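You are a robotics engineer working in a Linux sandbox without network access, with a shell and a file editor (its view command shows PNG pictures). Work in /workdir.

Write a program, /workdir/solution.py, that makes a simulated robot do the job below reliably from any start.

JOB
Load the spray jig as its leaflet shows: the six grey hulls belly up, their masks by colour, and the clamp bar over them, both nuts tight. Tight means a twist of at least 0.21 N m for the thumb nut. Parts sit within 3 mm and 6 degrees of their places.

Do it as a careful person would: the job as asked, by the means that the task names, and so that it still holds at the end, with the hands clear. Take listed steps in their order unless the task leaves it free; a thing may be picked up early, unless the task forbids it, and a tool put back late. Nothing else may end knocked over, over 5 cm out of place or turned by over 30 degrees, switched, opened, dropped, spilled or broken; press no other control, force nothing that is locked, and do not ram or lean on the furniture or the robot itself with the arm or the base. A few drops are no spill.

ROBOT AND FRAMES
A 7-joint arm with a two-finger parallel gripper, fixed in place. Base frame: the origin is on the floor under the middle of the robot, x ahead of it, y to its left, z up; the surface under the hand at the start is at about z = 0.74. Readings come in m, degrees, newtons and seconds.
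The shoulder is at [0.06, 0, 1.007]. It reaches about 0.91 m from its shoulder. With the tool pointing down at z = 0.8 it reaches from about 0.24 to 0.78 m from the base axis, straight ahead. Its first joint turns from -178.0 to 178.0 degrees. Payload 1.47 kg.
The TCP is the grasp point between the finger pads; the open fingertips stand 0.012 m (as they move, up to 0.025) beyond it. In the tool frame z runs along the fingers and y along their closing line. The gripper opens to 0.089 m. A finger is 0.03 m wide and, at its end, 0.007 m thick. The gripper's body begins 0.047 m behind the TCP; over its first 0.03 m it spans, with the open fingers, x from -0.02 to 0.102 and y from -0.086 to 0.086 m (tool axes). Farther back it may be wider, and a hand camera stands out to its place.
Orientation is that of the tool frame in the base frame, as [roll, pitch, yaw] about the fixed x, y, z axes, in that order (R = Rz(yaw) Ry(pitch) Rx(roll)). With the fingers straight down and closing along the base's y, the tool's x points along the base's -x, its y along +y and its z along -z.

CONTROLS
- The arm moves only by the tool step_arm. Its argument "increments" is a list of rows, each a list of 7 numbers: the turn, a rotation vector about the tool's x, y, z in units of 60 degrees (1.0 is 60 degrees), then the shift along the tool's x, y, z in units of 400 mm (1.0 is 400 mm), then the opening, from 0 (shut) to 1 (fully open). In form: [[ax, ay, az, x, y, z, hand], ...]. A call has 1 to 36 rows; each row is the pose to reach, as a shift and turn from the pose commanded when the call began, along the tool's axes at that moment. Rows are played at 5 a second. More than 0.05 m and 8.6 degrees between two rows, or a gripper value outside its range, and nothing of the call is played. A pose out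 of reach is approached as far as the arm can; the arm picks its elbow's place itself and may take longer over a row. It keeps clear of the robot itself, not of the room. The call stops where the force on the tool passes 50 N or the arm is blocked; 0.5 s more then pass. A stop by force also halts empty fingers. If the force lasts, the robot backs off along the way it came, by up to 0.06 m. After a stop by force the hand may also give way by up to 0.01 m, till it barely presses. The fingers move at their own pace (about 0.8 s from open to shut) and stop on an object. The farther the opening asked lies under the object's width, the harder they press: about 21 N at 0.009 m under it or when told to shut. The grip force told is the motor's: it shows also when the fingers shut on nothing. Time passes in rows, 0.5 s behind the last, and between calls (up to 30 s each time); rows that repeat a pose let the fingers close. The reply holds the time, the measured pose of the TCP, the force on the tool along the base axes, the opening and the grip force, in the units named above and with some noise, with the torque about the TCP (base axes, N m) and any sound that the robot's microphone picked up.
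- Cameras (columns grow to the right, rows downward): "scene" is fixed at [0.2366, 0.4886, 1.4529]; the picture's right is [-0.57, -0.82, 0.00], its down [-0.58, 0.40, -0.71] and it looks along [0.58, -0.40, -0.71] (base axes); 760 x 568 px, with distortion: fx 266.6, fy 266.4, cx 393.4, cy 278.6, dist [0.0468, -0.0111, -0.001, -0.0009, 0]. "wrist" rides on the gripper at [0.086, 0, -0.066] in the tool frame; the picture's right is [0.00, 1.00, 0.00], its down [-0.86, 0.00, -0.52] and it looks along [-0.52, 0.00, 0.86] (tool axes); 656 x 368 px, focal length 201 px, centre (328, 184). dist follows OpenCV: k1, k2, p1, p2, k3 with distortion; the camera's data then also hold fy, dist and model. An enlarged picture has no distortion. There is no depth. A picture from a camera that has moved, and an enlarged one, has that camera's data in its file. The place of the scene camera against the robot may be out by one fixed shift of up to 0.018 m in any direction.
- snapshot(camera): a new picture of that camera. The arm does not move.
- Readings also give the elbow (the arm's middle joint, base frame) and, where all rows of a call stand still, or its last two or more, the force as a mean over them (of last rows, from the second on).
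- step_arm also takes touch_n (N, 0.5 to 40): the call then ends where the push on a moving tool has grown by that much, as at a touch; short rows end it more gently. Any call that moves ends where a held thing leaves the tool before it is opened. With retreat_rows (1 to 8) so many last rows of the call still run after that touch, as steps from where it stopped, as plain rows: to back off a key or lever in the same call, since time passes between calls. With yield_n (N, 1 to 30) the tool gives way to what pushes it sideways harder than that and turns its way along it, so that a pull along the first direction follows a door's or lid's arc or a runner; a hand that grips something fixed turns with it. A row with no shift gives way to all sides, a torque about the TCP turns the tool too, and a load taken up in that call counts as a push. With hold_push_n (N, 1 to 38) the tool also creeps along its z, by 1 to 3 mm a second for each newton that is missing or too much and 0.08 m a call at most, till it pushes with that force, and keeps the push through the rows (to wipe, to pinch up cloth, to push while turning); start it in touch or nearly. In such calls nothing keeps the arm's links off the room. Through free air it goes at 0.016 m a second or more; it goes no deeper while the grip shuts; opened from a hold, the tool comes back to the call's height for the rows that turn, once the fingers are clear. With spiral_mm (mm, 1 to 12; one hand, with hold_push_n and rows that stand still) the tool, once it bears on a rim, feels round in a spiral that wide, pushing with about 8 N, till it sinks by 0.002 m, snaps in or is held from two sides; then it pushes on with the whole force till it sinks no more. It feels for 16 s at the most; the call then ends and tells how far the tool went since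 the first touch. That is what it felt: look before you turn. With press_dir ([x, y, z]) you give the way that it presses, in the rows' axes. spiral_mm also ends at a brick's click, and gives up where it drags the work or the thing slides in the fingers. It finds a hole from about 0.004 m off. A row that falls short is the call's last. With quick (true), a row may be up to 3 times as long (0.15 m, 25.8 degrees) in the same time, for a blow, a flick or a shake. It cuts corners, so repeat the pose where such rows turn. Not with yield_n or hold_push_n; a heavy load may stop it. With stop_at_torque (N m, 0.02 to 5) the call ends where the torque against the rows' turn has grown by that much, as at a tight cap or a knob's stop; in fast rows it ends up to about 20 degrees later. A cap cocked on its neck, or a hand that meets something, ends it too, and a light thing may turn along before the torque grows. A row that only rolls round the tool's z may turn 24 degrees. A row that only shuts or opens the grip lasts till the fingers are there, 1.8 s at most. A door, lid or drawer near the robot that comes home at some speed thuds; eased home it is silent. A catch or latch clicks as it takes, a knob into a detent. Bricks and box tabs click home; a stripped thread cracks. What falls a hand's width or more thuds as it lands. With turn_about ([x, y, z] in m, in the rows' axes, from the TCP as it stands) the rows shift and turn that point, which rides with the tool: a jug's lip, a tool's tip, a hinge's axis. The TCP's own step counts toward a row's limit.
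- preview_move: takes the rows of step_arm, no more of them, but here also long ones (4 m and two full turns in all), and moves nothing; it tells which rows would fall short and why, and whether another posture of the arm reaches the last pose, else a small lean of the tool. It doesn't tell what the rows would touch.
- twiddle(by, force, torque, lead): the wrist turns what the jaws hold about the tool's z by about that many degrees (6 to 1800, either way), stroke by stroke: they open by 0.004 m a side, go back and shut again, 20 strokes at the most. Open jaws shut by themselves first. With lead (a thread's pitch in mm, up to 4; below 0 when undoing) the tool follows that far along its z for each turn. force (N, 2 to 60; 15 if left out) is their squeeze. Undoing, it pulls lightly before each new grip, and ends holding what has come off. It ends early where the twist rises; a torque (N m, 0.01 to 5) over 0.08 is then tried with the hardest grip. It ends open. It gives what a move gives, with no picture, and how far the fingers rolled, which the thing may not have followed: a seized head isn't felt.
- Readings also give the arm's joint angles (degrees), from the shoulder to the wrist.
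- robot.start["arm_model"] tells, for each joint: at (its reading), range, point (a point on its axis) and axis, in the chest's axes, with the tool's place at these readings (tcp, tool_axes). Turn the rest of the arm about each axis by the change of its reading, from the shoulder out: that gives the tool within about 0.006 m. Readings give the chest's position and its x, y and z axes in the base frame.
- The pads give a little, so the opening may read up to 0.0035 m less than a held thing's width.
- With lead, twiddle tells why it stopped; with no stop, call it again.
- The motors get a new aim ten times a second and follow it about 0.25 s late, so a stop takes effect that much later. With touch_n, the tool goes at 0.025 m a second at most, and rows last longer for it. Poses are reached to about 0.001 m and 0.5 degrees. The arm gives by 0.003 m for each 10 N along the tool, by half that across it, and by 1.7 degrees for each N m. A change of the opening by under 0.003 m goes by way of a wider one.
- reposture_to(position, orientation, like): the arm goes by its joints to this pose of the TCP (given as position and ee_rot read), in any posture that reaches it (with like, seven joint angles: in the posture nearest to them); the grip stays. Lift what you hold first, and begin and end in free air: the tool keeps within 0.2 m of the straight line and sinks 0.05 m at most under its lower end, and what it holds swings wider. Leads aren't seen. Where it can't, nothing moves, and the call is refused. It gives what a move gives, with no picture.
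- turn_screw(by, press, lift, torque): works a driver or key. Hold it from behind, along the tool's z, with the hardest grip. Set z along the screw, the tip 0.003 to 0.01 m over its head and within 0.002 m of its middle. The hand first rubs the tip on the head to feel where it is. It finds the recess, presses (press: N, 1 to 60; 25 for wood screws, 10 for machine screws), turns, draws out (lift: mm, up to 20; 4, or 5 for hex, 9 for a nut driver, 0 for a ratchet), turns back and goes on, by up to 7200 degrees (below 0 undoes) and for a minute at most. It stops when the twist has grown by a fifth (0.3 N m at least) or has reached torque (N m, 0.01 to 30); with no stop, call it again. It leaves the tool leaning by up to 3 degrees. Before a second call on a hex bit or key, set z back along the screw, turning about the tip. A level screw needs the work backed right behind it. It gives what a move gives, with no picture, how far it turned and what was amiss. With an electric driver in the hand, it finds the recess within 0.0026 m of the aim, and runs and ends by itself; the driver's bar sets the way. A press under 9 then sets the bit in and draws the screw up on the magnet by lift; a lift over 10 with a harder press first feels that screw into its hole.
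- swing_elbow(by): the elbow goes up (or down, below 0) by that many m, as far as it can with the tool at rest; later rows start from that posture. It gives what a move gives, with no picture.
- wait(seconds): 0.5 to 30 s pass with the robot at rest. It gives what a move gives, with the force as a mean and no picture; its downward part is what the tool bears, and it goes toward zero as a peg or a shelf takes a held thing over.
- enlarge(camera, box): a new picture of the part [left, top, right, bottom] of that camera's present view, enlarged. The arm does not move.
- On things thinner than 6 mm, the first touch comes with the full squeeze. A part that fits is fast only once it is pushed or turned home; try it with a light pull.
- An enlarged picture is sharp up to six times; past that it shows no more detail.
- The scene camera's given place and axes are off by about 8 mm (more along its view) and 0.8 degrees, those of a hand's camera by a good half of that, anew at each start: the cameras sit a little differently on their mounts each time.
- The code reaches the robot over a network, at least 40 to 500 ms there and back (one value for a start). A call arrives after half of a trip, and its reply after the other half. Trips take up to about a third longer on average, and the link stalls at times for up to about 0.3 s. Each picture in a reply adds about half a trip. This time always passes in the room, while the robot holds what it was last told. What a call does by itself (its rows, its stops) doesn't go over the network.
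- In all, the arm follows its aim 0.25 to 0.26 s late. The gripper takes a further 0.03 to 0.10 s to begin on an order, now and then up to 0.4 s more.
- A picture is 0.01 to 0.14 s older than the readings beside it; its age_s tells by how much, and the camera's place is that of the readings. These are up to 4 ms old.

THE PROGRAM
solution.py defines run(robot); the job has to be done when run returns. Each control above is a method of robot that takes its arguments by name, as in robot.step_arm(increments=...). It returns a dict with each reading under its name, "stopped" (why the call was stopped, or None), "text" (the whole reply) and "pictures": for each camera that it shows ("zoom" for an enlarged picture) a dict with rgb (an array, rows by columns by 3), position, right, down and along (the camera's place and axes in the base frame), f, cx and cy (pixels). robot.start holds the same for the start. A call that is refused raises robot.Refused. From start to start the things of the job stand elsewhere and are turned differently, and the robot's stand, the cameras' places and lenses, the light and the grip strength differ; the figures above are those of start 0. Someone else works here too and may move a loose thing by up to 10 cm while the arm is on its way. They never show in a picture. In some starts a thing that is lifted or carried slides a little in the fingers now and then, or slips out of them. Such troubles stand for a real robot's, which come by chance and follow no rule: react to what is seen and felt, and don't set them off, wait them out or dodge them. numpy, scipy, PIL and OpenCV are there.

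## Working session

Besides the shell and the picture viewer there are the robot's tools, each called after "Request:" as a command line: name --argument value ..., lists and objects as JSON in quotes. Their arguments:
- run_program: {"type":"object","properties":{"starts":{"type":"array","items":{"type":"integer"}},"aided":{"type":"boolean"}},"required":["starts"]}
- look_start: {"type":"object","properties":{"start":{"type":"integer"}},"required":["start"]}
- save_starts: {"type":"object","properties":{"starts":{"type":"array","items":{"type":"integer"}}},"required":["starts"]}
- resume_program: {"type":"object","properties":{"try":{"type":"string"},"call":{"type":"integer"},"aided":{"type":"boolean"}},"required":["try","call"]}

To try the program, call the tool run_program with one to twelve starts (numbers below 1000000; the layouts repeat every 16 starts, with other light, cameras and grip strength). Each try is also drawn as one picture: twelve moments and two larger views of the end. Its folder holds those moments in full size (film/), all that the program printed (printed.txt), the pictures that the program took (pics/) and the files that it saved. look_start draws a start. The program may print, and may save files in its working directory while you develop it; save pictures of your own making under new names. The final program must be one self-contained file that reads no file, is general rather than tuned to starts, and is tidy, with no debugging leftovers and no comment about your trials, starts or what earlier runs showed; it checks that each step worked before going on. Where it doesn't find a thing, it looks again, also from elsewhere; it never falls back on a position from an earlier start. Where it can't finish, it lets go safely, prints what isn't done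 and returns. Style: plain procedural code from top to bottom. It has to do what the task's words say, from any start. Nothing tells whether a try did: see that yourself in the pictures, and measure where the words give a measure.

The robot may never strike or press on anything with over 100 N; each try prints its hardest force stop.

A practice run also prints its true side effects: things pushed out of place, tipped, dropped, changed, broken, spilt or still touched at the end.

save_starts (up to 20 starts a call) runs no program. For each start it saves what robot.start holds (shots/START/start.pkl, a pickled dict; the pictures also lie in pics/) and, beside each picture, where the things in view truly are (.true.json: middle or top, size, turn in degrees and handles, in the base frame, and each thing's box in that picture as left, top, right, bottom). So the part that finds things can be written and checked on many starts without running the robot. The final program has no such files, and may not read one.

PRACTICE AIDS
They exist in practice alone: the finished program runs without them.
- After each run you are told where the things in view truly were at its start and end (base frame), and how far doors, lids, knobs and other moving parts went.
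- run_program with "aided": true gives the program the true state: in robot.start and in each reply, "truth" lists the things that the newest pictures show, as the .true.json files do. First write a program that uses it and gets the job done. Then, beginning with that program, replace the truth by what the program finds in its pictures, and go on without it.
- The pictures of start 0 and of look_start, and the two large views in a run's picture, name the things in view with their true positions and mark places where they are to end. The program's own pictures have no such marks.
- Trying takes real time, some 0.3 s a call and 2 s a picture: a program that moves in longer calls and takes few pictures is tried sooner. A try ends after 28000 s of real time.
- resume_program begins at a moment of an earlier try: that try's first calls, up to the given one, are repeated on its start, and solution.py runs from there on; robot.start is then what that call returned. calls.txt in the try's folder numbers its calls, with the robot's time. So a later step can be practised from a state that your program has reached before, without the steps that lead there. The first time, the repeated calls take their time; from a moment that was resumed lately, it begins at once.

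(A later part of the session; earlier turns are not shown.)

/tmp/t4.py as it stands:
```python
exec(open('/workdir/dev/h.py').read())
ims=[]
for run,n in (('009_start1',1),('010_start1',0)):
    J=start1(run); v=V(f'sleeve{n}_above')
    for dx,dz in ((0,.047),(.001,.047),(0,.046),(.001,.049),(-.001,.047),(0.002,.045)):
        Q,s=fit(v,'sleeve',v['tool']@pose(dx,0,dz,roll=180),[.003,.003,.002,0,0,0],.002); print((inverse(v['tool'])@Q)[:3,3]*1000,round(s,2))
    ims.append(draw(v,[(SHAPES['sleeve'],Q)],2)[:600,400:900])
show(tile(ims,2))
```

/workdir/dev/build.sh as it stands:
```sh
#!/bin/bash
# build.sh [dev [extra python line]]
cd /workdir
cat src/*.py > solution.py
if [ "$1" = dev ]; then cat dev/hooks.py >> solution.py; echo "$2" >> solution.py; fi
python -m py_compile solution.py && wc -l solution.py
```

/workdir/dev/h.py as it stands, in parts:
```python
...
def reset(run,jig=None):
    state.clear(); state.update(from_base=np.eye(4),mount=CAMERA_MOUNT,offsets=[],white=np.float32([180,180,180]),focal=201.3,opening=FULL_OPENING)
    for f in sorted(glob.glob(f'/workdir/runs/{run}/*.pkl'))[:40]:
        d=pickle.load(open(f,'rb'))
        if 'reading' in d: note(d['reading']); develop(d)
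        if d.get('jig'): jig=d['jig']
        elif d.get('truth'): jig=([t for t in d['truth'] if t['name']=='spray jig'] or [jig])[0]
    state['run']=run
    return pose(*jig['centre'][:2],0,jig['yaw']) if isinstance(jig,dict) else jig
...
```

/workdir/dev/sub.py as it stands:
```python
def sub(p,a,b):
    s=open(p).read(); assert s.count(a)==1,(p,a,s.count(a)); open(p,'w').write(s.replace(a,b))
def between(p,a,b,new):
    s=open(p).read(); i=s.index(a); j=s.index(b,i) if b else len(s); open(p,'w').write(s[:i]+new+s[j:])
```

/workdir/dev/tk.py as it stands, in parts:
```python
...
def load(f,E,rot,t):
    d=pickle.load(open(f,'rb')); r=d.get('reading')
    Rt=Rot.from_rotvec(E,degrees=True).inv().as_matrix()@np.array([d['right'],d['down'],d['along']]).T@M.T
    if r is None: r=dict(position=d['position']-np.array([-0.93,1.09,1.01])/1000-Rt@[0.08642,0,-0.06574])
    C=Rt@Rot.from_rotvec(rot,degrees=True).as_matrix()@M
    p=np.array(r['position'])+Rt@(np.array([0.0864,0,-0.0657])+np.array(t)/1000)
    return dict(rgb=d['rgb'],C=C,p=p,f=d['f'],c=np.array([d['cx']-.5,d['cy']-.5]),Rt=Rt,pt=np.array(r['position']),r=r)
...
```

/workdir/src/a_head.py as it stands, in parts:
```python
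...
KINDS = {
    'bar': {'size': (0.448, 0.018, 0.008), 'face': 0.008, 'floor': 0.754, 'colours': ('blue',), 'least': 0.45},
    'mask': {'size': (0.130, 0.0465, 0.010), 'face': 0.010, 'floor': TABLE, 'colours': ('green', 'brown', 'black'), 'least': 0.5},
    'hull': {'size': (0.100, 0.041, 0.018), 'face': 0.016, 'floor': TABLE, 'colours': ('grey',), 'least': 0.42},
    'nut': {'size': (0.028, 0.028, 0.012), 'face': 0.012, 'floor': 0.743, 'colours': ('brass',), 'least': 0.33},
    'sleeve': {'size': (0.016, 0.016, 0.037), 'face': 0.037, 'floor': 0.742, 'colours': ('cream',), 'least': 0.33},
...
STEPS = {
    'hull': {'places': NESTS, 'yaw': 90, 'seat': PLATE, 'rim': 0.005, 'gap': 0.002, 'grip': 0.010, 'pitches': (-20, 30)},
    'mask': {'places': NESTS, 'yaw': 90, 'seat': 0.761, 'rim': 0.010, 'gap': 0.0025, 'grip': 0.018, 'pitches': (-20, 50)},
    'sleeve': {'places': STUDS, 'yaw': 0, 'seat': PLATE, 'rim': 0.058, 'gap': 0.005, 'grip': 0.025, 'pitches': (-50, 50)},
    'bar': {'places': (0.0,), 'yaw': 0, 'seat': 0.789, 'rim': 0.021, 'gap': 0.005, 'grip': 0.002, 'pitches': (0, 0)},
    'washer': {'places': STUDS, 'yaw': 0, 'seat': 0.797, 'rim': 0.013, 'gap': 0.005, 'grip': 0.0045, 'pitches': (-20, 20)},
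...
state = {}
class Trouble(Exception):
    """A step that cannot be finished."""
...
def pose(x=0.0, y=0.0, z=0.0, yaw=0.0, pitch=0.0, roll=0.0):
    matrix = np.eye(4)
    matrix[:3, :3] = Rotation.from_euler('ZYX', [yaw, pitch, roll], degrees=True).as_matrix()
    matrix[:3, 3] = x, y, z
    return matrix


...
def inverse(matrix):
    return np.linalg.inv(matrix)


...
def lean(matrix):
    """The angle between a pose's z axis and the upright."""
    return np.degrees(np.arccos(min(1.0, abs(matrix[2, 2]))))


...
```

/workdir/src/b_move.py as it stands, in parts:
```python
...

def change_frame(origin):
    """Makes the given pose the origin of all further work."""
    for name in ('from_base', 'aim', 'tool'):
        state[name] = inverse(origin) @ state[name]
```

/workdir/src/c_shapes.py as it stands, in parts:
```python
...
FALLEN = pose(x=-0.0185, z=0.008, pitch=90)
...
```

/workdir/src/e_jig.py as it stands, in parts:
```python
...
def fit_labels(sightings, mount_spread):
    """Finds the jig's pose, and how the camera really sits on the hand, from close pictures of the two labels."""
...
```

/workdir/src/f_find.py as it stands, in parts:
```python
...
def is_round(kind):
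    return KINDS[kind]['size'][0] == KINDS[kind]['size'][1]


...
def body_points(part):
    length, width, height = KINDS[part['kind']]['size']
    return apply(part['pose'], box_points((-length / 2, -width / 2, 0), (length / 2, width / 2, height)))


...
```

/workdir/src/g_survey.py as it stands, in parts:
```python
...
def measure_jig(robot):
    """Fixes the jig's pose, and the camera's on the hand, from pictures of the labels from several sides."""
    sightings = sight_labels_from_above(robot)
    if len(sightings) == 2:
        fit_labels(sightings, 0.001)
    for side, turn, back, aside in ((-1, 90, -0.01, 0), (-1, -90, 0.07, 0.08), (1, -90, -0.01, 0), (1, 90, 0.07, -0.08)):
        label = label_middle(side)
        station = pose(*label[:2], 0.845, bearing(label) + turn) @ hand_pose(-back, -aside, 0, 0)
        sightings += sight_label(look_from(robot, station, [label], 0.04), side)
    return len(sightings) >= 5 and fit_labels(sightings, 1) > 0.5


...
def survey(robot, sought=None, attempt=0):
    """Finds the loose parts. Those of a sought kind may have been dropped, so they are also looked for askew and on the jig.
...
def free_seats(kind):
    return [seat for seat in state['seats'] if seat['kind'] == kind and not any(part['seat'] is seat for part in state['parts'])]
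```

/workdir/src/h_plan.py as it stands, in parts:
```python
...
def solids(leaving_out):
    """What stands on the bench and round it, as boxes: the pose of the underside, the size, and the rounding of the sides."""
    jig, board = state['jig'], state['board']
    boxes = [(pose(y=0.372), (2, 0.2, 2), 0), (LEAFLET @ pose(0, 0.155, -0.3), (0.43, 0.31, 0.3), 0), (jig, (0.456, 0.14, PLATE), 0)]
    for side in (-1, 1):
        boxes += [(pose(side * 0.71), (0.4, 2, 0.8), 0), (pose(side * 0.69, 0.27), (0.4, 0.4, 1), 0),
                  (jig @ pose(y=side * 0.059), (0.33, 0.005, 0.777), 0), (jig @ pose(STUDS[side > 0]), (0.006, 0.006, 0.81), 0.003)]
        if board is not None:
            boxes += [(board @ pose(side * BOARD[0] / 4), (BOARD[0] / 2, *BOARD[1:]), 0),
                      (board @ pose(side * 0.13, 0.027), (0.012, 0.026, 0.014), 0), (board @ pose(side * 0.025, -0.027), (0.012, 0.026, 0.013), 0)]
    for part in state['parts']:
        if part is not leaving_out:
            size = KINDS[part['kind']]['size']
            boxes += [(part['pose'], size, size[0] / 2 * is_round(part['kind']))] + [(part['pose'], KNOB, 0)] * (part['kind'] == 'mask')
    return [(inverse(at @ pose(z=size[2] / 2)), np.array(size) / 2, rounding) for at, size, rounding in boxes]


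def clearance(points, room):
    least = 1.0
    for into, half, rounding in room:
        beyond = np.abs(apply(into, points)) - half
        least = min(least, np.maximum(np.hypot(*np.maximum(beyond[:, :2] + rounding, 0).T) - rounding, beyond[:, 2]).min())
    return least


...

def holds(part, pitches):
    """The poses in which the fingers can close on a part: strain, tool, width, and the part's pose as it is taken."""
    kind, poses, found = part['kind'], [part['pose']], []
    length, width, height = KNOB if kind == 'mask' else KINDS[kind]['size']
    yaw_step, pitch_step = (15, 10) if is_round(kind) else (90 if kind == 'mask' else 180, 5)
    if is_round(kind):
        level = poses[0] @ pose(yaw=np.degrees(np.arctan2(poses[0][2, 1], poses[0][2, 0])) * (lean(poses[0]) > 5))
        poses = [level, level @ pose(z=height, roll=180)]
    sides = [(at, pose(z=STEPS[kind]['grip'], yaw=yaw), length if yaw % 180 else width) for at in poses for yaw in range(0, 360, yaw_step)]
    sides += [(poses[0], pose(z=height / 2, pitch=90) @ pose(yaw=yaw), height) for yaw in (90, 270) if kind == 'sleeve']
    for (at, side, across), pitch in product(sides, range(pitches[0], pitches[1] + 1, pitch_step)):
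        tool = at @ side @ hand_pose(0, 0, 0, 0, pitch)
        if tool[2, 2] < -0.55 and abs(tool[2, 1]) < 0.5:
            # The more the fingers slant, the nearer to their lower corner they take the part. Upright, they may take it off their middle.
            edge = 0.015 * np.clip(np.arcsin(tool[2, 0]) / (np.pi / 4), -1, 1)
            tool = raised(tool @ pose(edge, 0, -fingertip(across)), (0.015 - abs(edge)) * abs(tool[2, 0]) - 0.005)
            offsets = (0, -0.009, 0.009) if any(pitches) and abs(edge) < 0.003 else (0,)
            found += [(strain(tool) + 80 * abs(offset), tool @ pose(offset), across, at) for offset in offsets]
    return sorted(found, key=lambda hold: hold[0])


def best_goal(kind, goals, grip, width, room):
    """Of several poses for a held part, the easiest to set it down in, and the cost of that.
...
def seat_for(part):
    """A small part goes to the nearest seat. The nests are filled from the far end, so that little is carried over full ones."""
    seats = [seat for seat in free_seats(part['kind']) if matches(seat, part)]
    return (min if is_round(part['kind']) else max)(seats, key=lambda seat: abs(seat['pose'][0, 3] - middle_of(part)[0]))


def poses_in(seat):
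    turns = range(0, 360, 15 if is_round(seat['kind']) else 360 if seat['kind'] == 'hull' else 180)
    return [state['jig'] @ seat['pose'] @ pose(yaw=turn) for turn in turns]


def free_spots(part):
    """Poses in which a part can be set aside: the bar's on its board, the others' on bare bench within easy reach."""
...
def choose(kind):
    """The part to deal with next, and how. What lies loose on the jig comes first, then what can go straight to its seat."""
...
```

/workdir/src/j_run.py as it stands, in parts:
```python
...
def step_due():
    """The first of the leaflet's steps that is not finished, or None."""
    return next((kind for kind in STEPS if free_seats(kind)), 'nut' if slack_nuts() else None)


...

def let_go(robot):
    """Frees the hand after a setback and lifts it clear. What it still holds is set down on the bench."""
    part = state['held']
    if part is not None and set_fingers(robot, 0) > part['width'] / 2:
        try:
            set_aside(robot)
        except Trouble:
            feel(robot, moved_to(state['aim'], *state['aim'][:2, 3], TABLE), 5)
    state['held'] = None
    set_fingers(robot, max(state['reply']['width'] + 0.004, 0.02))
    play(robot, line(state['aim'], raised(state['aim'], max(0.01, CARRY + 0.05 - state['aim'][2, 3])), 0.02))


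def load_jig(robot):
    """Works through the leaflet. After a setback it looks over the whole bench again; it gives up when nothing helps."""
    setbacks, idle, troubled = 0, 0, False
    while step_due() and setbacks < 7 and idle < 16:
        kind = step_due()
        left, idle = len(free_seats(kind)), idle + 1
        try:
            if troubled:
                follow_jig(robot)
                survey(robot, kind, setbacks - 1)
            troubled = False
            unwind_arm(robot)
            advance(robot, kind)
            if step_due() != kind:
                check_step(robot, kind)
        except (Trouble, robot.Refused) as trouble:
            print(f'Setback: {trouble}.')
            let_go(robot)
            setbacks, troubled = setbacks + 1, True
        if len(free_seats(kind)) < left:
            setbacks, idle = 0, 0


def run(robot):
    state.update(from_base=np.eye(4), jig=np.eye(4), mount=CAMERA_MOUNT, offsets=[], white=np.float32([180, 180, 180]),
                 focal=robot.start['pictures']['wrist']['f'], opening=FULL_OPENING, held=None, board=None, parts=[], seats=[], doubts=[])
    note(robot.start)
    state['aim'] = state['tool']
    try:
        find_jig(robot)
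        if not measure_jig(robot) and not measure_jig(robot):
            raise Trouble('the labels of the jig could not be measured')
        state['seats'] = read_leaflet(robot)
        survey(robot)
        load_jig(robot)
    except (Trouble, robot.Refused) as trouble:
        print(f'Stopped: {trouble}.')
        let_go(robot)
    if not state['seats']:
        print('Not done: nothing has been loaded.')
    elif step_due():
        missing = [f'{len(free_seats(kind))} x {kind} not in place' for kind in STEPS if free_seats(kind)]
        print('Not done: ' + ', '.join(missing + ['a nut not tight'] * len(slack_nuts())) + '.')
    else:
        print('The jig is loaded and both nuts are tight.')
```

View /workdir/v.png

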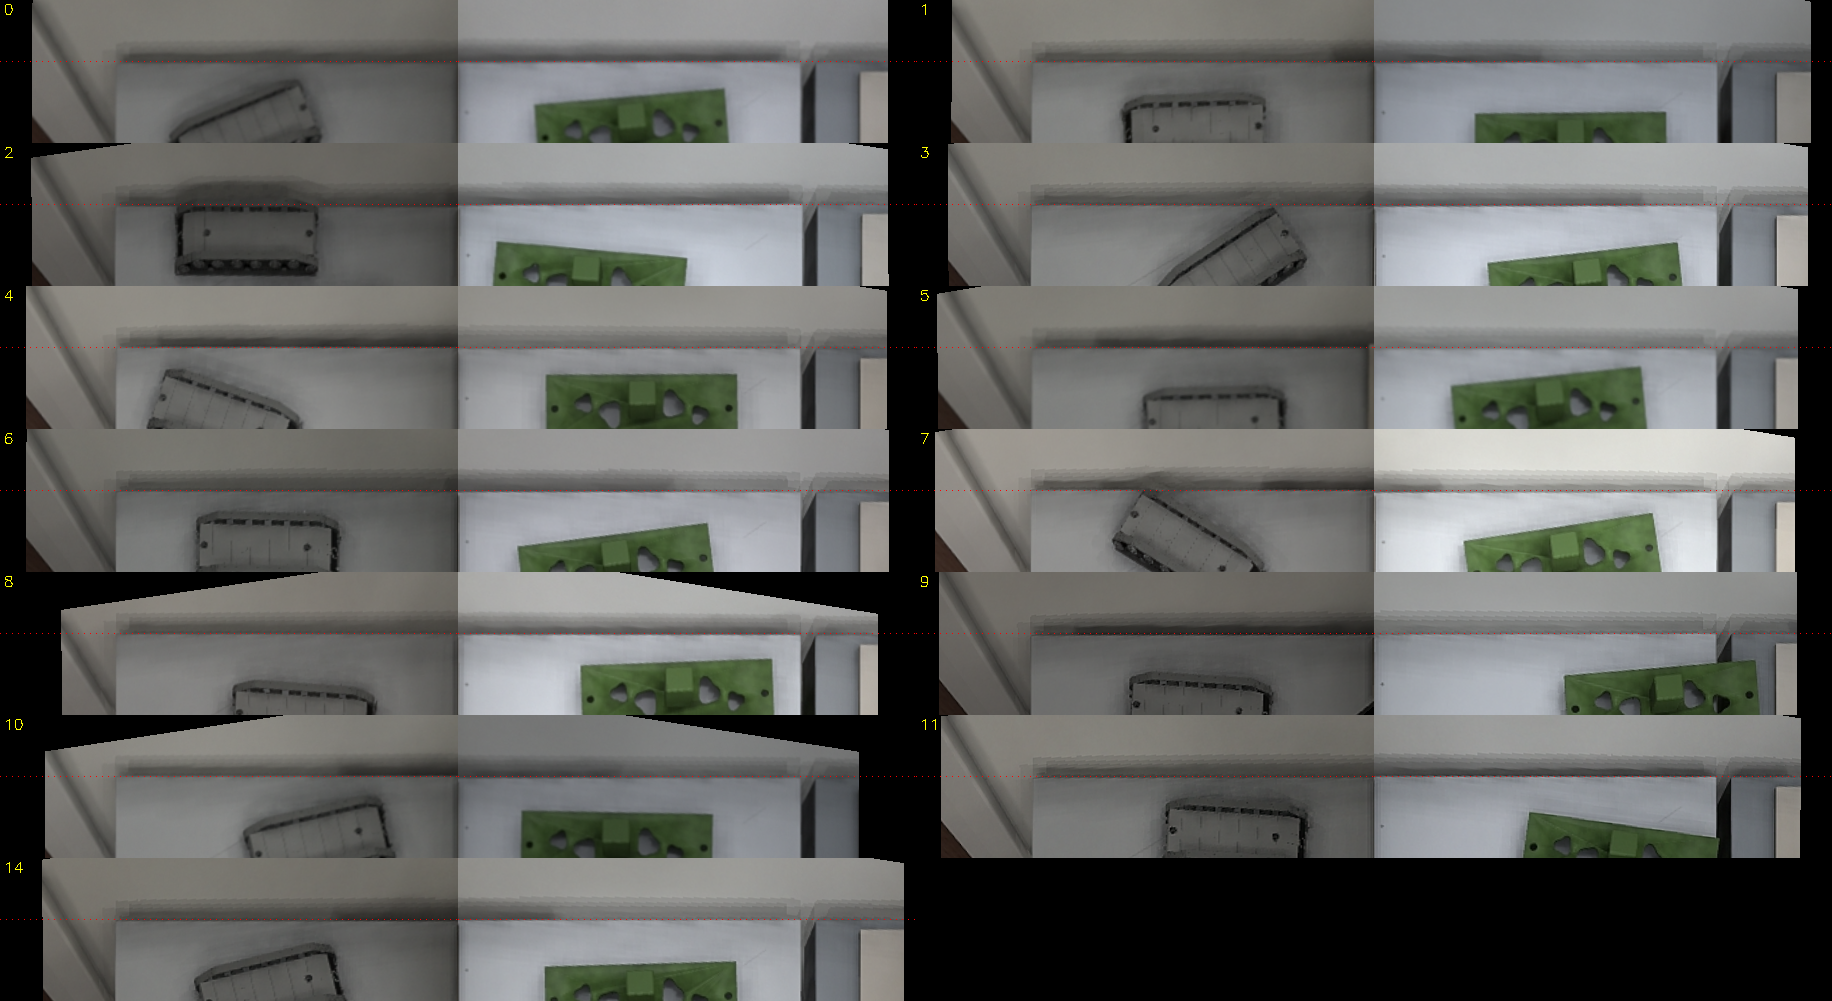

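```bash
cd /workdir; cat > /tmp/e.py <<'E'
exec(open('/workdir/dev/sub.py').read())
sub('src/b_move.py','''    for name in ('from_base', 'aim', 'tool'):
        state[name] = inverse(origin) @ state[name]
''','''    for name in ('from_base', 'aim', 'tool'):
        state[name] = inverse(origin) @ state[name]
    state['jig'] = np.eye(4)
''')
sub('src/b_move.py','''def change_frame(origin):
    """Makes the given pose the origin of all further work."""''','''def change_frame(origin):
    """Makes the given pose of the jig the origin of all further work."""''')
sub('src/g_survey.py','''    return len(sightings) >= 5 and fit_labels(sightings, 1) > 0.5
''','''    measured = len(sightings) >= 5 and fit_labels(sightings, 1) > 0.5
    change_frame(state['jig'])
    return measured
''')
sub('src/h_plan.py','(pose(y=0.372), (2, 0.2, 2), 0)','(pose(y=0.369), (2, 0.2, 2), 0)')
sub('src/h_plan.py','''def holds(part, pitches):''','''def shunned(tool):
    """Whether both of the last two setbacks came over this place, with the fingers closing this way."""
    return sum(np.linalg.norm((tool - at)[:2, 3]) < 0.025 and abs(tool[:3, 1] @ at[:3, 1]) > 0.95 for at in state['setbacks'][-2:]) == 2


def holds(part, pitches):''')
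sub('src/h_plan.py','''        if tool[2, 2] < -0.55 and abs(tool[2, 1]) < 0.5:
''','''        if tool[2, 2] < -0.55 and abs(tool[2, 1]) < 0.5 and not shunned(tool):
''')
sub('src/j_run.py','''    setbacks, idle, troubled = 0, 0, False
    while step_due() and setbacks < 7 and idle < 16:''','''    setbacks, idle, troubled = state['setbacks'], 0, False
    while step_due() and len(setbacks) < 7 and idle < 16:''')
sub('src/j_run.py','survey(robot, kind, setbacks - 1)','survey(robot, kind, len(setbacks) - 1)')
sub('src/j_run.py','''            let_go(robot)
            setbacks, troubled = setbacks + 1, True
        if len(free_seats(kind)) < left:
            setbacks, idle = 0, 0
''','''            setbacks.append(state['tool'])
            troubled = True
            let_go(robot)
        if len(free_seats(kind)) < left:
            setbacks.clear()
            idle = 0
''')
sub('src/j_run.py',"parts=[], seats=[], doubts=[])","parts=[], seats=[], doubts=[], setbacks=[])")
E
python /tmp/e.py; cat dev/t4.py | head -60
```

```text
exec(open('/workdir/dev/h.py').read())
out=pickle.load(open('/workdir/dev/surveys.pkl','rb'))
masks=['green','brown','black','brown','green','black']
for r,(kept,b,fb) in out.items():
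    if len(sys.argv)>1 and r[-3:] not in sys.argv[1:]: continue
    state.update(from_base=fb,jig=np.eye(4),board=b,parts=[],held=None)
    state['seats']=[{'kind': kind, 'colour': masks[number] if kind == 'mask' else KINDS[kind]['colours'][0],'pose': pose(place, 0, step['seat'], step['yaw'])} for kind, step in STEPS.items() for number, place in enumerate(step['places'])]
    for p in kept:
        if p['kind']=='fallen sleeve':
            if p['pose'][1,3]>-.1: continue
            p.update(kind='sleeve',pose=p['pose']@FALLEN)
        elif is_round(p['kind']) and p['kind']!='washer': p['pose'][2,3]=.746 if abs(p['pose'][0,3])<.21 and p['pose'][1,3]>b[1,3]-.05 else .74
        elif p['kind']=='washer': p['pose'][2,3]=.753
        state['parts'].append(p)
    row=[]; t0=time.time(); worst=0
    try:
      for kind in STEPS:
        for _ in range(14):
            if not free_seats(kind): break
            t1=time.time(); part,way,plan=choose(kind); worst=max(worst,time.time()-t1); T=plan['tool']; tag=part['kind'][0]
            if way is dragging_plan: part['pose']=pose(*plan['pull'])@part['pose']; row.append('%sDRAG%d(%d)'%(tag,lean(T),np.linalg.norm(plan['pull'])*1000)); continue
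            if way is looking_plan: part['measured']=True; row.append(tag+'LOOK'); continue
            grip=inverse(T)@plan['pose']
            seat=seat_for(part); c,g=best_goal(part['kind'],poses_in(seat) if way is seating_plan else free_spots(part),grip,plan['width'],solids(part))
            part['pose']=g; U=g@inverse(grip)
            if way is seating_plan: part['seat']=seat
            row.append('%s%s%s%s:%d>%d'%(tag,'' if way is seating_plan else 'ASIDE','~%d'%lean(T) if lean(T)>2 else '','!' if plan['opening']-plan['width']<.01 else '',posture(T)[2],posture(U)[2]))
    except Trouble as e: row.append(str(e))
    print(r[-3:],'%.0fs/%.1f'%(time.time()-t0,worst),*row,flush=True)
```

```bash
cd /workdir; sed -i "s/parts=\[\],held=None)/parts=[],held=None,setbacks=[])/" dev/t4.py; sed -i "s/focal=201.3,opening=FULL_OPENING)/focal=201.3,opening=FULL_OPENING,setbacks=[])/" dev/h.py; nproc; timeout 560 python dev/t4.py
```

```text
2
100 8s/2.2 h~4:146>-14 h:127>-9 h:121>-3 h:115>3 hDRAG20(192) h:128>10 hDRAG40(268) h:146>17 m:54>10 m:50>3 m:59>17 m:60>-16 m~20:-52>113 m~35:-49>124 s:-5>7 s:-2>-6 b:-89>-89 w:-3>-6 w:4>7 n:-3>7 n:2>-6
101 8s/1.6 h:138>-12 h:138>-5 h:130>2 h:100>9 hASIDE~10:-61>103 h:-90>17 hDRAG30(206) h:125>23 m:49>17 m:47>9 m:60>23 m:62>-12 m:61>2 m~15:144>63 s:-14>-1 s:15>-3 b:-77>-83 w:17>-1 w:8>-3 n:5>-1 n:-1>-3
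102 21s/3.3 h:-5>-25 h:130>-18 h:126>-9 h:129>-1 hASIDE:-81>90 h:-90>7 hDRAG9(98) h:119>16 m:28>7 m:45>-1 m:48>16 m:51>-25 m:53>-9 m~5:55>-21 s:-5>-7 s~10:-2>-1 b:82>84 w:-3>-7 w:-14>-1 nASIDE~9:1>-10 n:0>-7 nASIDE~9:9>0 n:0>-1
103 9s/1.7 h:-82>-21 h:-65>-15 h:122>-8 h:107>-1 hASIDE~25:93>0 h:0>5 hDRAG30(215) h~5:146>10 m:39>5 m:50>-1 m:51>11 m:59>-21 m~20:-48>109 mDRAG45(271) m:42>-15 s:26>2 s:-6>3 b:83>84 w:-11>3 w:-3>2 n:1>2 n:-2>3
106 14s/1.9 h:-30>-12 h:122>-5 h:111>2 h:125>9 hASIDE~10:-63>103 h:-90>17 hDRAG30(212) h:113>23 m:48>17 m:56>9 m:60>23 m:63>-12 m:69>2 mASIDE~25:142>0 m:0>84 s:0>-1 s:0>-3 b:-78>-83 w:16>-1 w:7>-3 n:-4>-1 nASIDE~9:-4>10 n:0>-3
107 16s/2.6 h:-3>-34 h:133>-27 h:126>-18 h:123>-9 h:118>0 hDRAG9(109) h:122>10 m:16>0 m:31>-9 m:41>10 m:56>71 m:-38>55 m~10:143>48 s:-4>3 s~39:29>-144 b:65>76 w:-35>5 w~10:-16>2 nASIDE~9:-9>-10 n:0>3 nASIDE~19:-4>0 n:0>5
108 12s/2.2 h:35>-12 h:21>-5 h:118>2 h:132>9 hASIDE~4:-67>-97 h:90>17 hDRAG30(210) h:133>23 m:48>17 m:51>9 m:60>23 m:62>-12 m:68>2 m~20:147>57 s:0>-3 s:0>-1 b:-81>-83 w:13>-1 w:4>-3 n:38>-1 nASIDE~9:-3>0 n:0>-3
109 15s/2.4 h~5:-5>145 h:143>-20 h:125>-11 h:119>-1 h:123>8 hDRAG9(91) h:-36>18 m:26>8 m:21>-1 m:54>-28 m:30>18 m:52>-11 m:142>68 s:-7>-4 s:-1>-4 b:79>83 w~20:-1>-3 w~10:-11>-3 nASIDE~9:2>-10 n:0>-4 nASIDE~9:9>0 n:0>-4
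110 6s/1.2 h:129>-28 h:117>-21 h:110>-15 h:104>-7 h:110>0 hDRAG9(150) h:102>7 m:28>0 m:49>-7 m:50>7 m:50>-28 m~15:-43>99 m~40:-71>128 s:6>-1 s:-5>-2 b:75>78 w:-12>-1 w:-21>-2 n:-5>-1 n:-4>-2
111 11s/2.6 h:122>-31 h:126>-24 h:119>-16 h:121>-7 hASIDE:-60>-90 h:89>0 hDRAG9(86) h:112>9 m:30>0 m:35>-7 m:43>9 m:44>-31 m:52>-16 m~20:117>43 s:-3>-6 s:5>1 b:72>77 w:-29>-6 w:-19>1 n:0>-6 n:-6>1
```

```bash
cd /workdir; cat > dev/t21.py <<'E'
# planner on parts of one layout with the stand of another, jittered
exec(open('/workdir/dev/h.py').read())
import copy
out=pickle.load(open('/workdir/dev/surveys.pkl','rb'))
masks=['green','brown','black','brown','green','black']
rng=np.random.default_rng(int(sys.argv[1])); keys=list(out)
for it in range(int(sys.argv[2])):
    r=keys[rng.integers(len(keys))]; kept,b,_=copy.deepcopy(out[r])
    sx,sy=rng.uniform(-.16,.08),rng.uniform(-.55,-.35); fb=pose(sx,sy,0,90)@pose(-.06)
    state.update(from_base=fb,jig=np.eye(4),board=b,parts=[],held=None,setbacks=[])
    state['seats']=[{'kind': kind, 'colour': masks[number] if kind == 'mask' else KINDS[kind]['colours'][0],'pose': pose(place, 0, step['seat'], step['yaw'])} for kind, step in STEPS.items() for number, place in enumerate(step['places'])]
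    for p in kept:
        if p['kind']=='fallen sleeve':
            if p['pose'][1,3]>-.1: continue
            p.update(kind='sleeve',pose=p['pose']@FALLEN)
        elif is_round(p['kind']) and p['kind']!='washer': p['pose'][2,3]=.746 if abs(p['pose'][0,3])<.21 and p['pose'][1,3]>b[1,3]-.05 else .74
        elif p['kind']=='washer': p['pose'][2,3]=.753
        state['parts'].append(p)
    for p in state['parts']:
        if p['kind'] in ('hull','mask'):
            for _ in range(30):
                q=dict(p,pose=pose(*rng.uniform(-1,1,2)*(.04,.015))@p['pose']@pose(yaw=rng.uniform(-25,25)*(1 if p['kind']=='hull' else .3)+180*rng.integers(2)))
                if clearance(body_points(q),solids(p))>.003 and abs(q['pose'][0,3])<.41 and q['pose'][1,3]>-.2: p['pose']=q['pose']; break
    start=copy.deepcopy(state)
    row=[]; t0=time.time(); worst=0; ok=True
    try:
      for kind in STEPS:
        idle=0
        while free_seats(kind):
            idle+=1
            if idle>16: raise Trouble('IDLE')
            t1=time.time(); part,way,plan=choose(kind); worst=max(worst,time.time()-t1); T=plan['tool']; tag=part['kind'][0]
            if way is dragging_plan: part['pose']=pose(*plan['pull'])@part['pose']; part['measured']=False; row.append('%sDRAG%d'%(tag,lean(T))); continue
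            if way is looking_plan: part['measured']=True; row.append(tag+'LOOK'); continue
            grip=inverse(T)@plan['pose']
            seat=seat_for(part) if way is seating_plan else None; c,g=best_goal(part['kind'],poses_in(seat) if way is seating_plan else free_spots(part),grip,plan['width'],solids(part))
            part['pose']=g
            if way is seating_plan: part['seat']=seat; idle=0
            row.append('%s%s'%(tag,'' if way is seating_plan else 'ASIDE'))
    except Trouble as e:
        row.append('FAIL '+str(e)); pickle.dump({'start':start,'state':dict(state),'kind':kind},open('/workdir/dev/fail_%s_%d.pkl'%(sys.argv[1],it),'wb'))
    print(it,r[-3:],'%.2f %.2f %.0fs/%.1f'%(sx,sy,time.time()-t0,worst),*row,flush=True)
E
nohup nice -n 19 python dev/t21.py 1 150 > dev/t21_1.txt 2>&1 &
dev/build.sh dev
```

```text
1499 solution.py
```

Request:
run_program --starts '[136,138,140,141,142,143,144]'

```text
start 136: the program ran to its end; ended at 1362 s after 709 calls; force stops 0; side effects: none; picture: runs/028_start136/film.png
truly, at the start (base frame, m): spray jig middle [0.423, -0.14, 0.775], turned -90.0 degrees; primed hull middle [0.266, 0.229, 0.749], turned -101.0 degrees; primed hull middle [0.343, 0.16, 0.749], turned -76.0 degrees; primed hull middle [0.418, 0.195, 0.749], turned -89.0 degrees; primed hull middle [0.489, 0.198, 0.749], turned -83.0 degrees; primed hull middle [0.555, 0.212, 0.749], turned -92.0 degrees; primed hull middle [0.622, 0.178, 0.749], turned -94.0 degrees; spray mask middle [0.415, -0.48, 0.754], turned -92.0 degrees; spray mask middle [0.263, -0.499, 0.754], turned -83.0 degrees; spray mask middle [0.342, -0.483, 0.754], turned -82.0 degrees; spray mask middle [0.56, -0.438, 0.754], turned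 -93.0 degrees; spray mask middle [0.639, -0.503, 0.754], turned -88.0 degrees; spray mask middle [0.489, -0.472, 0.754], turned -93.0 degrees; clamp bar middle [0.313, -0.14, 0.758], turned -90.0 degrees; spacer sleeve middle [0.265, 0.106, 0.758], turned -96.0 degrees; thick washer middle [0.259, -0.115, 0.755], turned 90.0 degrees
truly, at the end (base frame, m): spray jig middle [0.422, -0.14, 0.775], turned -90.0 degrees; primed hull middle [0.422, -0.3, 0.761], turned 0.0 degrees; primed hull middle [0.422, -0.236, 0.761], turned 0.0 degrees; primed hull middle [0.422, -0.172, 0.761], turned 0.0 degrees; primed hull middle [0.421, -0.108, 0.761], turned 0.0 degrees; primed hull middle [0.422, -0.044, 0.761], turned 0.0 degrees; primed hull middle [0.422, 0.02, 0.761], turned 0.0 degrees; spray mask middle [0.422, 0.02, 0.775], turned 0.0 degrees; spray mask middle [0.423, -0.044, 0.775], turned 0.0 degrees; spray mask middle [0.422, -0.108, 0.775], turned 0.0 degrees; spray mask middle [0.422, -0.172, 0.775], turned 0.0 degrees; spray mask middle [0.422, -0.236, 0.775], turned 180.0 degrees; spray mask middle [0.422, -0.3, 0.775], turned 0.0 degrees; clamp bar middle [0.422, -0.14, 0.793], turned -90.0 degrees; spacer sleeve middle [0.423, 0.072, 0.77], turned -111.0 degrees; spacer sleeve middle [0.421, -0.352, 0.77], turned 91.0 degrees
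Setback: the fingers did not close on the washer as planned.
The jig is loaded and both nuts are tight.

start 138: the program ran to its end; ended at 1391 s after 691 calls; force stops 0; side effects: none; picture: runs/028_start138/film.png
truly, at the start (base frame, m): spray jig middle [0.363, 0.377, 0.775], turned -45.0 degrees; primed hull middle [0.027, 0.451, 0.749], turned 124.0 degrees; primed hull middle [0.033, 0.566, 0.749], turned -30.0 degrees; primed hull middle [0.133, 0.584, 0.749], turned -28.0 degrees; primed hull middle [0.194, 0.64, 0.749], turned -47.0 degrees; primed hull middle [0.219, 0.707, 0.749], turned -46.0 degrees; primed hull middle [0.296, 0.745, 0.749], turned -32.0 degrees; spray mask middle [0.598, 0.131, 0.754], turned -47.0 degrees; spray mask middle [0.477, 0.02, 0.754], turned -46.0 degrees; spray mask middle [0.525, 0.082, 0.754], turned -47.0 degrees; spray mask middle [0.69, 0.239, 0.754], turned -48.0 degrees; spray mask middle [0.739, 0.299, 0.754], turned -46.0 degrees; spray mask middle [0.655, 0.179, 0.754], turned -47.0 degrees; clamp bar middle [0.278, 0.315, 0.758], turned -46.0 degrees; spacer sleeve middle [0.068, 0.484, 0.758], turned -58.0 degrees; thick washer middle [0.222, 0.295, 0.755], turned 134.0 degrees
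truly, at the end (base frame, m): spray jig middle [0.363, 0.377, 0.775], turned -45.0 degrees; primed hull middle [0.475, 0.264, 0.761], turned 45.0 degrees; primed hull middle [0.43, 0.308, 0.761], turned 45.0 degrees; primed hull middle [0.385, 0.354, 0.761], turned 45.0 degrees; primed hull middle [0.341, 0.4, 0.761], turned 45.0 degrees; primed hull middle [0.294, 0.444, 0.761], turned 45.0 degrees; primed hull middle [0.249, 0.49, 0.761], turned 45.0 degrees; spray mask middle [0.25, 0.49, 0.775], turned 45.0 degrees; spray mask middle [0.295, 0.445, 0.775], turned 45.0 degrees; spray mask middle [0.34, 0.399, 0.775], turned 45.0 degrees; spray mask middle [0.385, 0.354, 0.775], turned 45.0 degrees; spray mask middle [0.43, 0.308, 0.775], turned 45.0 degrees; spray mask middle [0.476, 0.264, 0.775], turned 45.0 degrees; clamp bar middle [0.363, 0.376, 0.793], turned -45.0 degrees; spacer sleeve middle [0.213, 0.527, 0.77], turned -73.0 degrees; spacer sleeve middle [0.513, 0.227, 0.77], turned 51.0 degrees
The jig is loaded and both nuts are tight.

start 140: the program ran to its end; ended at 1496 s after 670 calls; force stops 0; side effects: none; picture: runs/028_start140/film.png
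truly, at the start (base frame, m): spray jig middle [0.363, 0.377, 0.775], turned -45.0 degrees; primed hull middle [0.068, 0.487, 0.749], turned 54.0 degrees; primed hull middle [0.011, 0.56, 0.749], turned 74.0 degrees; primed hull middle [0.133, 0.588, 0.749], turned -36.0 degrees; primed hull middle [0.155, 0.676, 0.749], turned -50.0 degrees; primed hull middle [0.236, 0.687, 0.749], turned -40.0 degrees; primed hull middle [0.276, 0.759, 0.749], turned -52.0 degrees; spray mask middle [0.614, 0.122, 0.754], turned -48.0 degrees; spray mask middle [0.499, 0.032, 0.754], turned -44.0 degrees; spray mask middle [0.55, 0.086, 0.754], turned -41.0 degrees; spray mask middle [0.719, 0.222, 0.754], turned -50.0 degrees; spray mask middle [0.763, 0.289, 0.754], turned -45.0 degrees; spray mask middle [0.647, 0.18, 0.754], turned -45.0 degrees; clamp bar middle [0.285, 0.299, 0.758], turned -45.0 degrees; spacer sleeve middle [0.14, 0.313, 0.758], turned -41.0 degrees; thick washer middle [0.229, 0.279, 0.755], turned 135.0 degrees
truly, at the end (base frame, m): spray jig middle [0.362, 0.376, 0.775], turned -45.0 degrees; primed hull middle [0.475, 0.263, 0.761], turned 45.0 degrees; primed hull middle [0.429, 0.308, 0.761], turned 45.0 degrees; primed hull middle [0.385, 0.354, 0.761], turned 45.0 degrees; primed hull middle [0.34, 0.4, 0.761], turned 45.0 degrees; primed hull middle [0.294, 0.444, 0.761], turned 45.0 degrees; primed hull middle [0.249, 0.489, 0.761], turned 44.0 degrees; spray mask middle [0.25, 0.49, 0.775], turned 45.0 degrees; spray mask middle [0.294, 0.444, 0.775], turned 45.0 degrees; spray mask middle [0.34, 0.399, 0.775], turned 45.0 degrees; spray mask middle [0.385, 0.354, 0.775], turned 45.0 degrees; spray mask middle [0.43, 0.309, 0.775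], turned 45.0 degrees; spray mask middle [0.475, 0.263, 0.775], turned 45.0 degrees; clamp bar middle [0.362, 0.375, 0.793], turned -45.0 degrees; thumb nut middle [0.213, 0.526, 0.807], turned -64.0 degrees; thumb nut middle [0.512, 0.226, 0.807], turned -163.0 degrees
Setback: the fingers did not close on the nut as planned.
The jig is loaded and both nuts are tight.

start 141: the program ran to its end; ended at 1111 s after 555 calls; force stops 0; side effects: none; picture: runs/028_start141/film.png
truly, at the start (base frame, m): spray jig middle [0.423, -0.04, 0.775], turned -90.0 degrees; primed hull middle [0.254, 0.318, 0.749], turned -115.0 degrees; primed hull middle [0.34, 0.336, 0.749], turned -94.0 degrees; primed hull middle [0.42, 0.33, 0.749], turned -83.0 degrees; primed hull middle [0.491, 0.319, 0.749], turned -83.0 degrees; primed hull middle [0.56, 0.282, 0.749], turned -93.0 degrees; primed hull middle [0.635, 0.348, 0.749], turned 72.0 degrees; spray mask middle [0.405, -0.444, 0.754], turned -82.0 degrees; spray mask middle [0.237, -0.361, 0.754], turned 90.0 degrees; spray mask middle [0.313, -0.373, 0.754], turned 103.0 degrees; spray mask middle [0.561, -0.379, 0.754], turned -90.0 degrees; spray mask middle [0.634, -0.337, 0.754], turned 96.0 degrees; spray mask middle [0.495, -0.356, 0.754], turned -94.0 degrees; clamp bar middle [0.312, -0.035, 0.758], turned -88.0 degrees; spacer sleeve middle [0.265, 0.153, 0.764], turned -167.0 degrees; thick washer middle [0.257, -0.012, 0.755], turned 92.0 degrees
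truly, at the end (base frame, m): spray jig middle [0.423, -0.04, 0.775], turned -90.0 degrees; primed hull middle [0.424, -0.2, 0.761], turned 0.0 degrees; primed hull middle [0.423, -0.136, 0.761], turned 0.0 degrees; primed hull middle [0.423, -0.072, 0.761], turned 0.0 degrees; primed hull middle [0.423, -0.007, 0.761], turned 0.0 degrees; primed hull middle [0.423, 0.056, 0.761], turned 0.0 degrees; primed hull middle [0.424, 0.121, 0.761], turned 0.0 degrees; spray mask middle [0.423, 0.12, 0.775], turned 0.0 degrees; spray mask middle [0.423, 0.056, 0.775], turned 180.0 degrees; spray mask middle [0.423, -0.008, 0.775], turned 180.0 degrees; spray mask middle [0.424, -0.072, 0.775], turned 0.0 degrees; spray mask middle [0.423, -0.136, 0.775], turned 180.0 degrees; spray mask middle [0.424, -0.2, 0.775], turned 0.0 degrees; clamp bar middle [0.423, -0.04, 0.793], turned -90.0 degrees; spacer sleeve middle [0.423, 0.172, 0.77], turned 178.0 degrees; thick washer middle [0.423, 0.172, 0.799], turned 111.0 degrees
Setback: the fingers did not close on the washer as planned.
Setback: the fingers did not close on the washer as planned.
Setback: the fingers did not close on the washer as planned.
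Setback: the fingers did not close on the washer as planned.
Setback: the fingers did not close on the washer as planned.
Setback: the fingers did not close on the washer as planned.
Setback: the fingers did not close on the washer as planned.
Setback: the fingers did not close on the washer as planned.
Setback: the fingers did not close on the washer as planned.
Setback: the fingers did not close on the washer as planned.
Not done: 1 x washer not in place, 2 x nut not in place.

start 142: the program ran to its end; ended at 1352 s after 657 calls; force stops 0; side effects: none; picture: runs/028_start142/film.png
truly, at the start (base frame, m): spray jig middle [0.469, 0.271, 0.775], turned -45.0 degrees; primed hull middle [0.131, 0.409, 0.749], turned -49.0 degrees; primed hull middle [0.19, 0.445, 0.749], turned -44.0 degrees; primed hull middle [0.24, 0.496, 0.749], turned -40.0 degrees; primed hull middle [0.29, 0.54, 0.749], turned -37.0 degrees; primed hull middle [0.338, 0.585, 0.749], turned -45.0 degrees; primed hull middle [0.378, 0.66, 0.749], turned -31.0 degrees; spray mask middle [0.703, 0.023, 0.754], turned -48.0 degrees; spray mask middle [0.608, -0.106, 0.754], turned -39.0 degrees; spray mask middle [0.635, -0.017, 0.754], turned -52.0 degrees; spray mask middle [0.803, 0.124, 0.754], turned -46.0 degrees; spray mask middle [0.853, 0.176, 0.754], turned 136.0 degrees; spray mask middle [0.74, 0.086, 0.754], turned -44.0 degrees; clamp bar middle [0.391, 0.193, 0.758], turned -45.0 degrees; spacer sleeve middle [0.108, 0.341, 0.758], turned -52.0 degrees; thick washer middle [0.335, 0.173, 0.755], turned 135.0 degrees
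truly, at the end (base frame, m): spray jig middle [0.469, 0.271, 0.775], turned -45.0 degrees; primed hull middle [0.357, 0.385, 0.761], turned 45.0 degrees; primed hull middle [0.582, 0.157, 0.761], turned 45.0 degrees; primed hull middle [0.537, 0.203, 0.761], turned 45.0 degrees; primed hull middle [0.492, 0.248, 0.761], turned 45.0 degrees; primed hull middle [0.446, 0.293, 0.761], turned 45.0 degrees; primed hull middle [0.402, 0.339, 0.761], turned 45.0 degrees; spray mask middle [0.356, 0.384, 0.775], turned 45.0 degrees; spray mask middle [0.401, 0.339, 0.775], turned 45.0 degrees; spray mask middle [0.447, 0.293, 0.775], turned 45.0 degrees; spray mask middle [0.491, 0.249, 0.775], turned -135.0 degrees; spray mask middle [0.537, 0.203, 0.775], turned 45.0 degrees; spray mask middle [0.582, 0.158, 0.775], turned 45.0 degrees; clamp bar middle [0.469, 0.27, 0.793], turned -45.0 degrees; spacer sleeve middle [0.319, 0.421, 0.77], turned -37.0 degrees; spacer sleeve middle [0.618, 0.121, 0.77], turned -105.0 degrees
Setback: something is in the way of the hand.
The jig is loaded and both nuts are tight.

start 143: the program ran to its end; ended at 38 s after 23 calls; force stops 0; side effects: none; picture: runs/028_start143/film.png
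truly, at the start (base frame, m): spray jig middle [0.473, -0.09, 0.775], turned -90.0 degrees; primed hull middle [0.31, 0.301, 0.749], turned -72.0 degrees; primed hull middle [0.392, 0.227, 0.749], turned -93.0 degrees; primed hull middle [0.461, 0.245, 0.749], turned -88.0 degrees; primed hull middle [0.528, 0.289, 0.749], turned -90.0 degrees; primed hull middle [0.607, 0.197, 0.749], turned -99.0 degrees; primed hull middle [0.68, 0.235, 0.749], turned -88.0 degrees; spray mask middle [0.461, -0.432, 0.754], turned -91.0 degrees; spray mask middle [0.325, -0.43, 0.754], turned -89.0 degrees; spray mask middle [0.395, -0.43, 0.754], turned -88.0 degrees; spray mask middle [0.605, -0.43, 0.754], turned -91.0 degrees; spray mask middle [0.684, -0.421, 0.754], turned -76.0 degrees; spray mask middle [0.531, -0.416, 0.754], turned -86.0 degrees; clamp bar middle [0.36, -0.113, 0.758], turned -93.0 degrees; spacer sleeve middle [0.309, 0.181, 0.758], turned 52.0 degrees; thick washer middle [0.307, -0.085, 0.755], turned 87.0 degrees
truly, at the end (base frame, m): spray jig middle [0.473, -0.09, 0.775], turned -90.0 degrees; primed hull middle [0.31, 0.301, 0.749], turned -72.0 degrees; primed hull middle [0.392, 0.227, 0.749], turned -93.0 degrees; primed hull middle [0.461, 0.245, 0.749], turned -88.0 degrees; primed hull middle [0.528, 0.289, 0.749], turned -90.0 degrees; primed hull middle [0.607, 0.197, 0.749], turned -99.0 degrees; primed hull middle [0.68, 0.235, 0.749], turned -88.0 degrees; spray mask middle [0.461, -0.432, 0.754], turned -91.0 degrees; spray mask middle [0.325, -0.43, 0.754], turned -89.0 degrees; spray mask middle [0.395, -0.43, 0.754], turned -88.0 degrees; spray mask middle [0.605, -0.43, 0.754], turned -91.0 degrees; spray mask middle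 [0.531, -0.416, 0.754], turned -86.0 degrees; clamp bar middle [0.36, -0.113, 0.758], turned -93.0 degrees; spacer sleeve middle [0.309, 0.181, 0.758], turned 52.0 degrees; thick washer middle [0.307, -0.085, 0.755], turned 87.0 degrees; spacer sleeve middle [0.269, -0.429, 0.758], turned -36.0 degrees
Stopped: the jig was not found.
Not done: nothing has been loaded.

start 144: the program ran to its end; ended at 1168 s after 512 calls; force stops 0; side effects: none; picture: runs/028_start144/film.png
truly, at the start (base frame, m): spray jig middle [0.423, 0.01, 0.775], turned -90.0 degrees; primed hull middle [0.257, 0.346, 0.749], turned -100.0 degrees; primed hull middle [0.335, 0.372, 0.749], turned -77.0 degrees; primed hull middle [0.416, 0.393, 0.749], turned -94.0 degrees; primed hull middle [0.495, 0.38, 0.749], turned -92.0 degrees; primed hull middle [0.555, 0.345, 0.749], turned -91.0 degrees; primed hull middle [0.632, 0.369, 0.749], turned 113.0 degrees; spray mask middle [0.42, -0.334, 0.754], turned -92.0 degrees; spray mask middle [0.269, -0.306, 0.754], turned -101.0 degrees; spray mask middle [0.344, -0.325, 0.754], turned -91.0 degrees; spray mask middle [0.55, -0.355, 0.754], turned -89.0 degrees; spray mask middle [0.635, -0.321, 0.754], turned -85.0 degrees; spray mask middle [0.485, -0.33, 0.754], turned -90.0 degrees; clamp bar middle [0.313, 0.01, 0.758], turned -90.0 degrees; spacer sleeve middle [0.355, 0.274, 0.758], turned 92.0 degrees; thick washer middle [0.259, 0.035, 0.755], turned 90.0 degrees
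truly, at the end (base frame, m): spray jig middle [0.423, 0.01, 0.775], turned -90.0 degrees; primed hull middle [0.423, 0.107, 0.761], turned 0.0 degrees; primed hull middle [0.424, -0.086, 0.761], turned 0.0 degrees; primed hull middle [0.424, -0.022, 0.761], turned 0.0 degrees; primed hull middle [0.424, 0.042, 0.761], turned 0.0 degrees; primed hull middle [0.423, 0.17, 0.761], turned 0.0 degrees; spray mask middle [0.423, 0.17, 0.775], turned 0.0 degrees; spray mask middle [0.423, 0.106, 0.775], turned 0.0 degrees; spray mask middle [0.423, 0.042, 0.775], turned 0.0 degrees; spray mask middle [0.424, -0.022, 0.775], turned 0.0 degrees; spray mask middle [0.423, -0.086, 0.775], turned 0.0 degrees; spray mask middle [0.423, -0.15, 0.775], turned 0.0 degrees; clamp bar middle [0.423, 0.01, 0.793], turned -90.0 degrees; spacer sleeve middle [0.423, 0.222, 0.77], turned 79.0 degrees; thick washer middle [0.254, 0.015, 0.748], turned 165.0 degrees; thick washer middle [0.236, -0.028, 0.745], turned 112.0 degrees
Setback: the fingers did not close on the washer as planned.
Setback: the fingers did not close on the washer as planned.
Setback: the fingers did not close on the washer as planned.
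Setback: something is in the way of the hand.
Setback: the fingers did not close on the washer as planned.
Setback: the fingers did not close on the washer as planned.
Setback: the fingers did not close on the washer as planned.
Not done: 2 x washer not in place, 2 x nut not in place.
```

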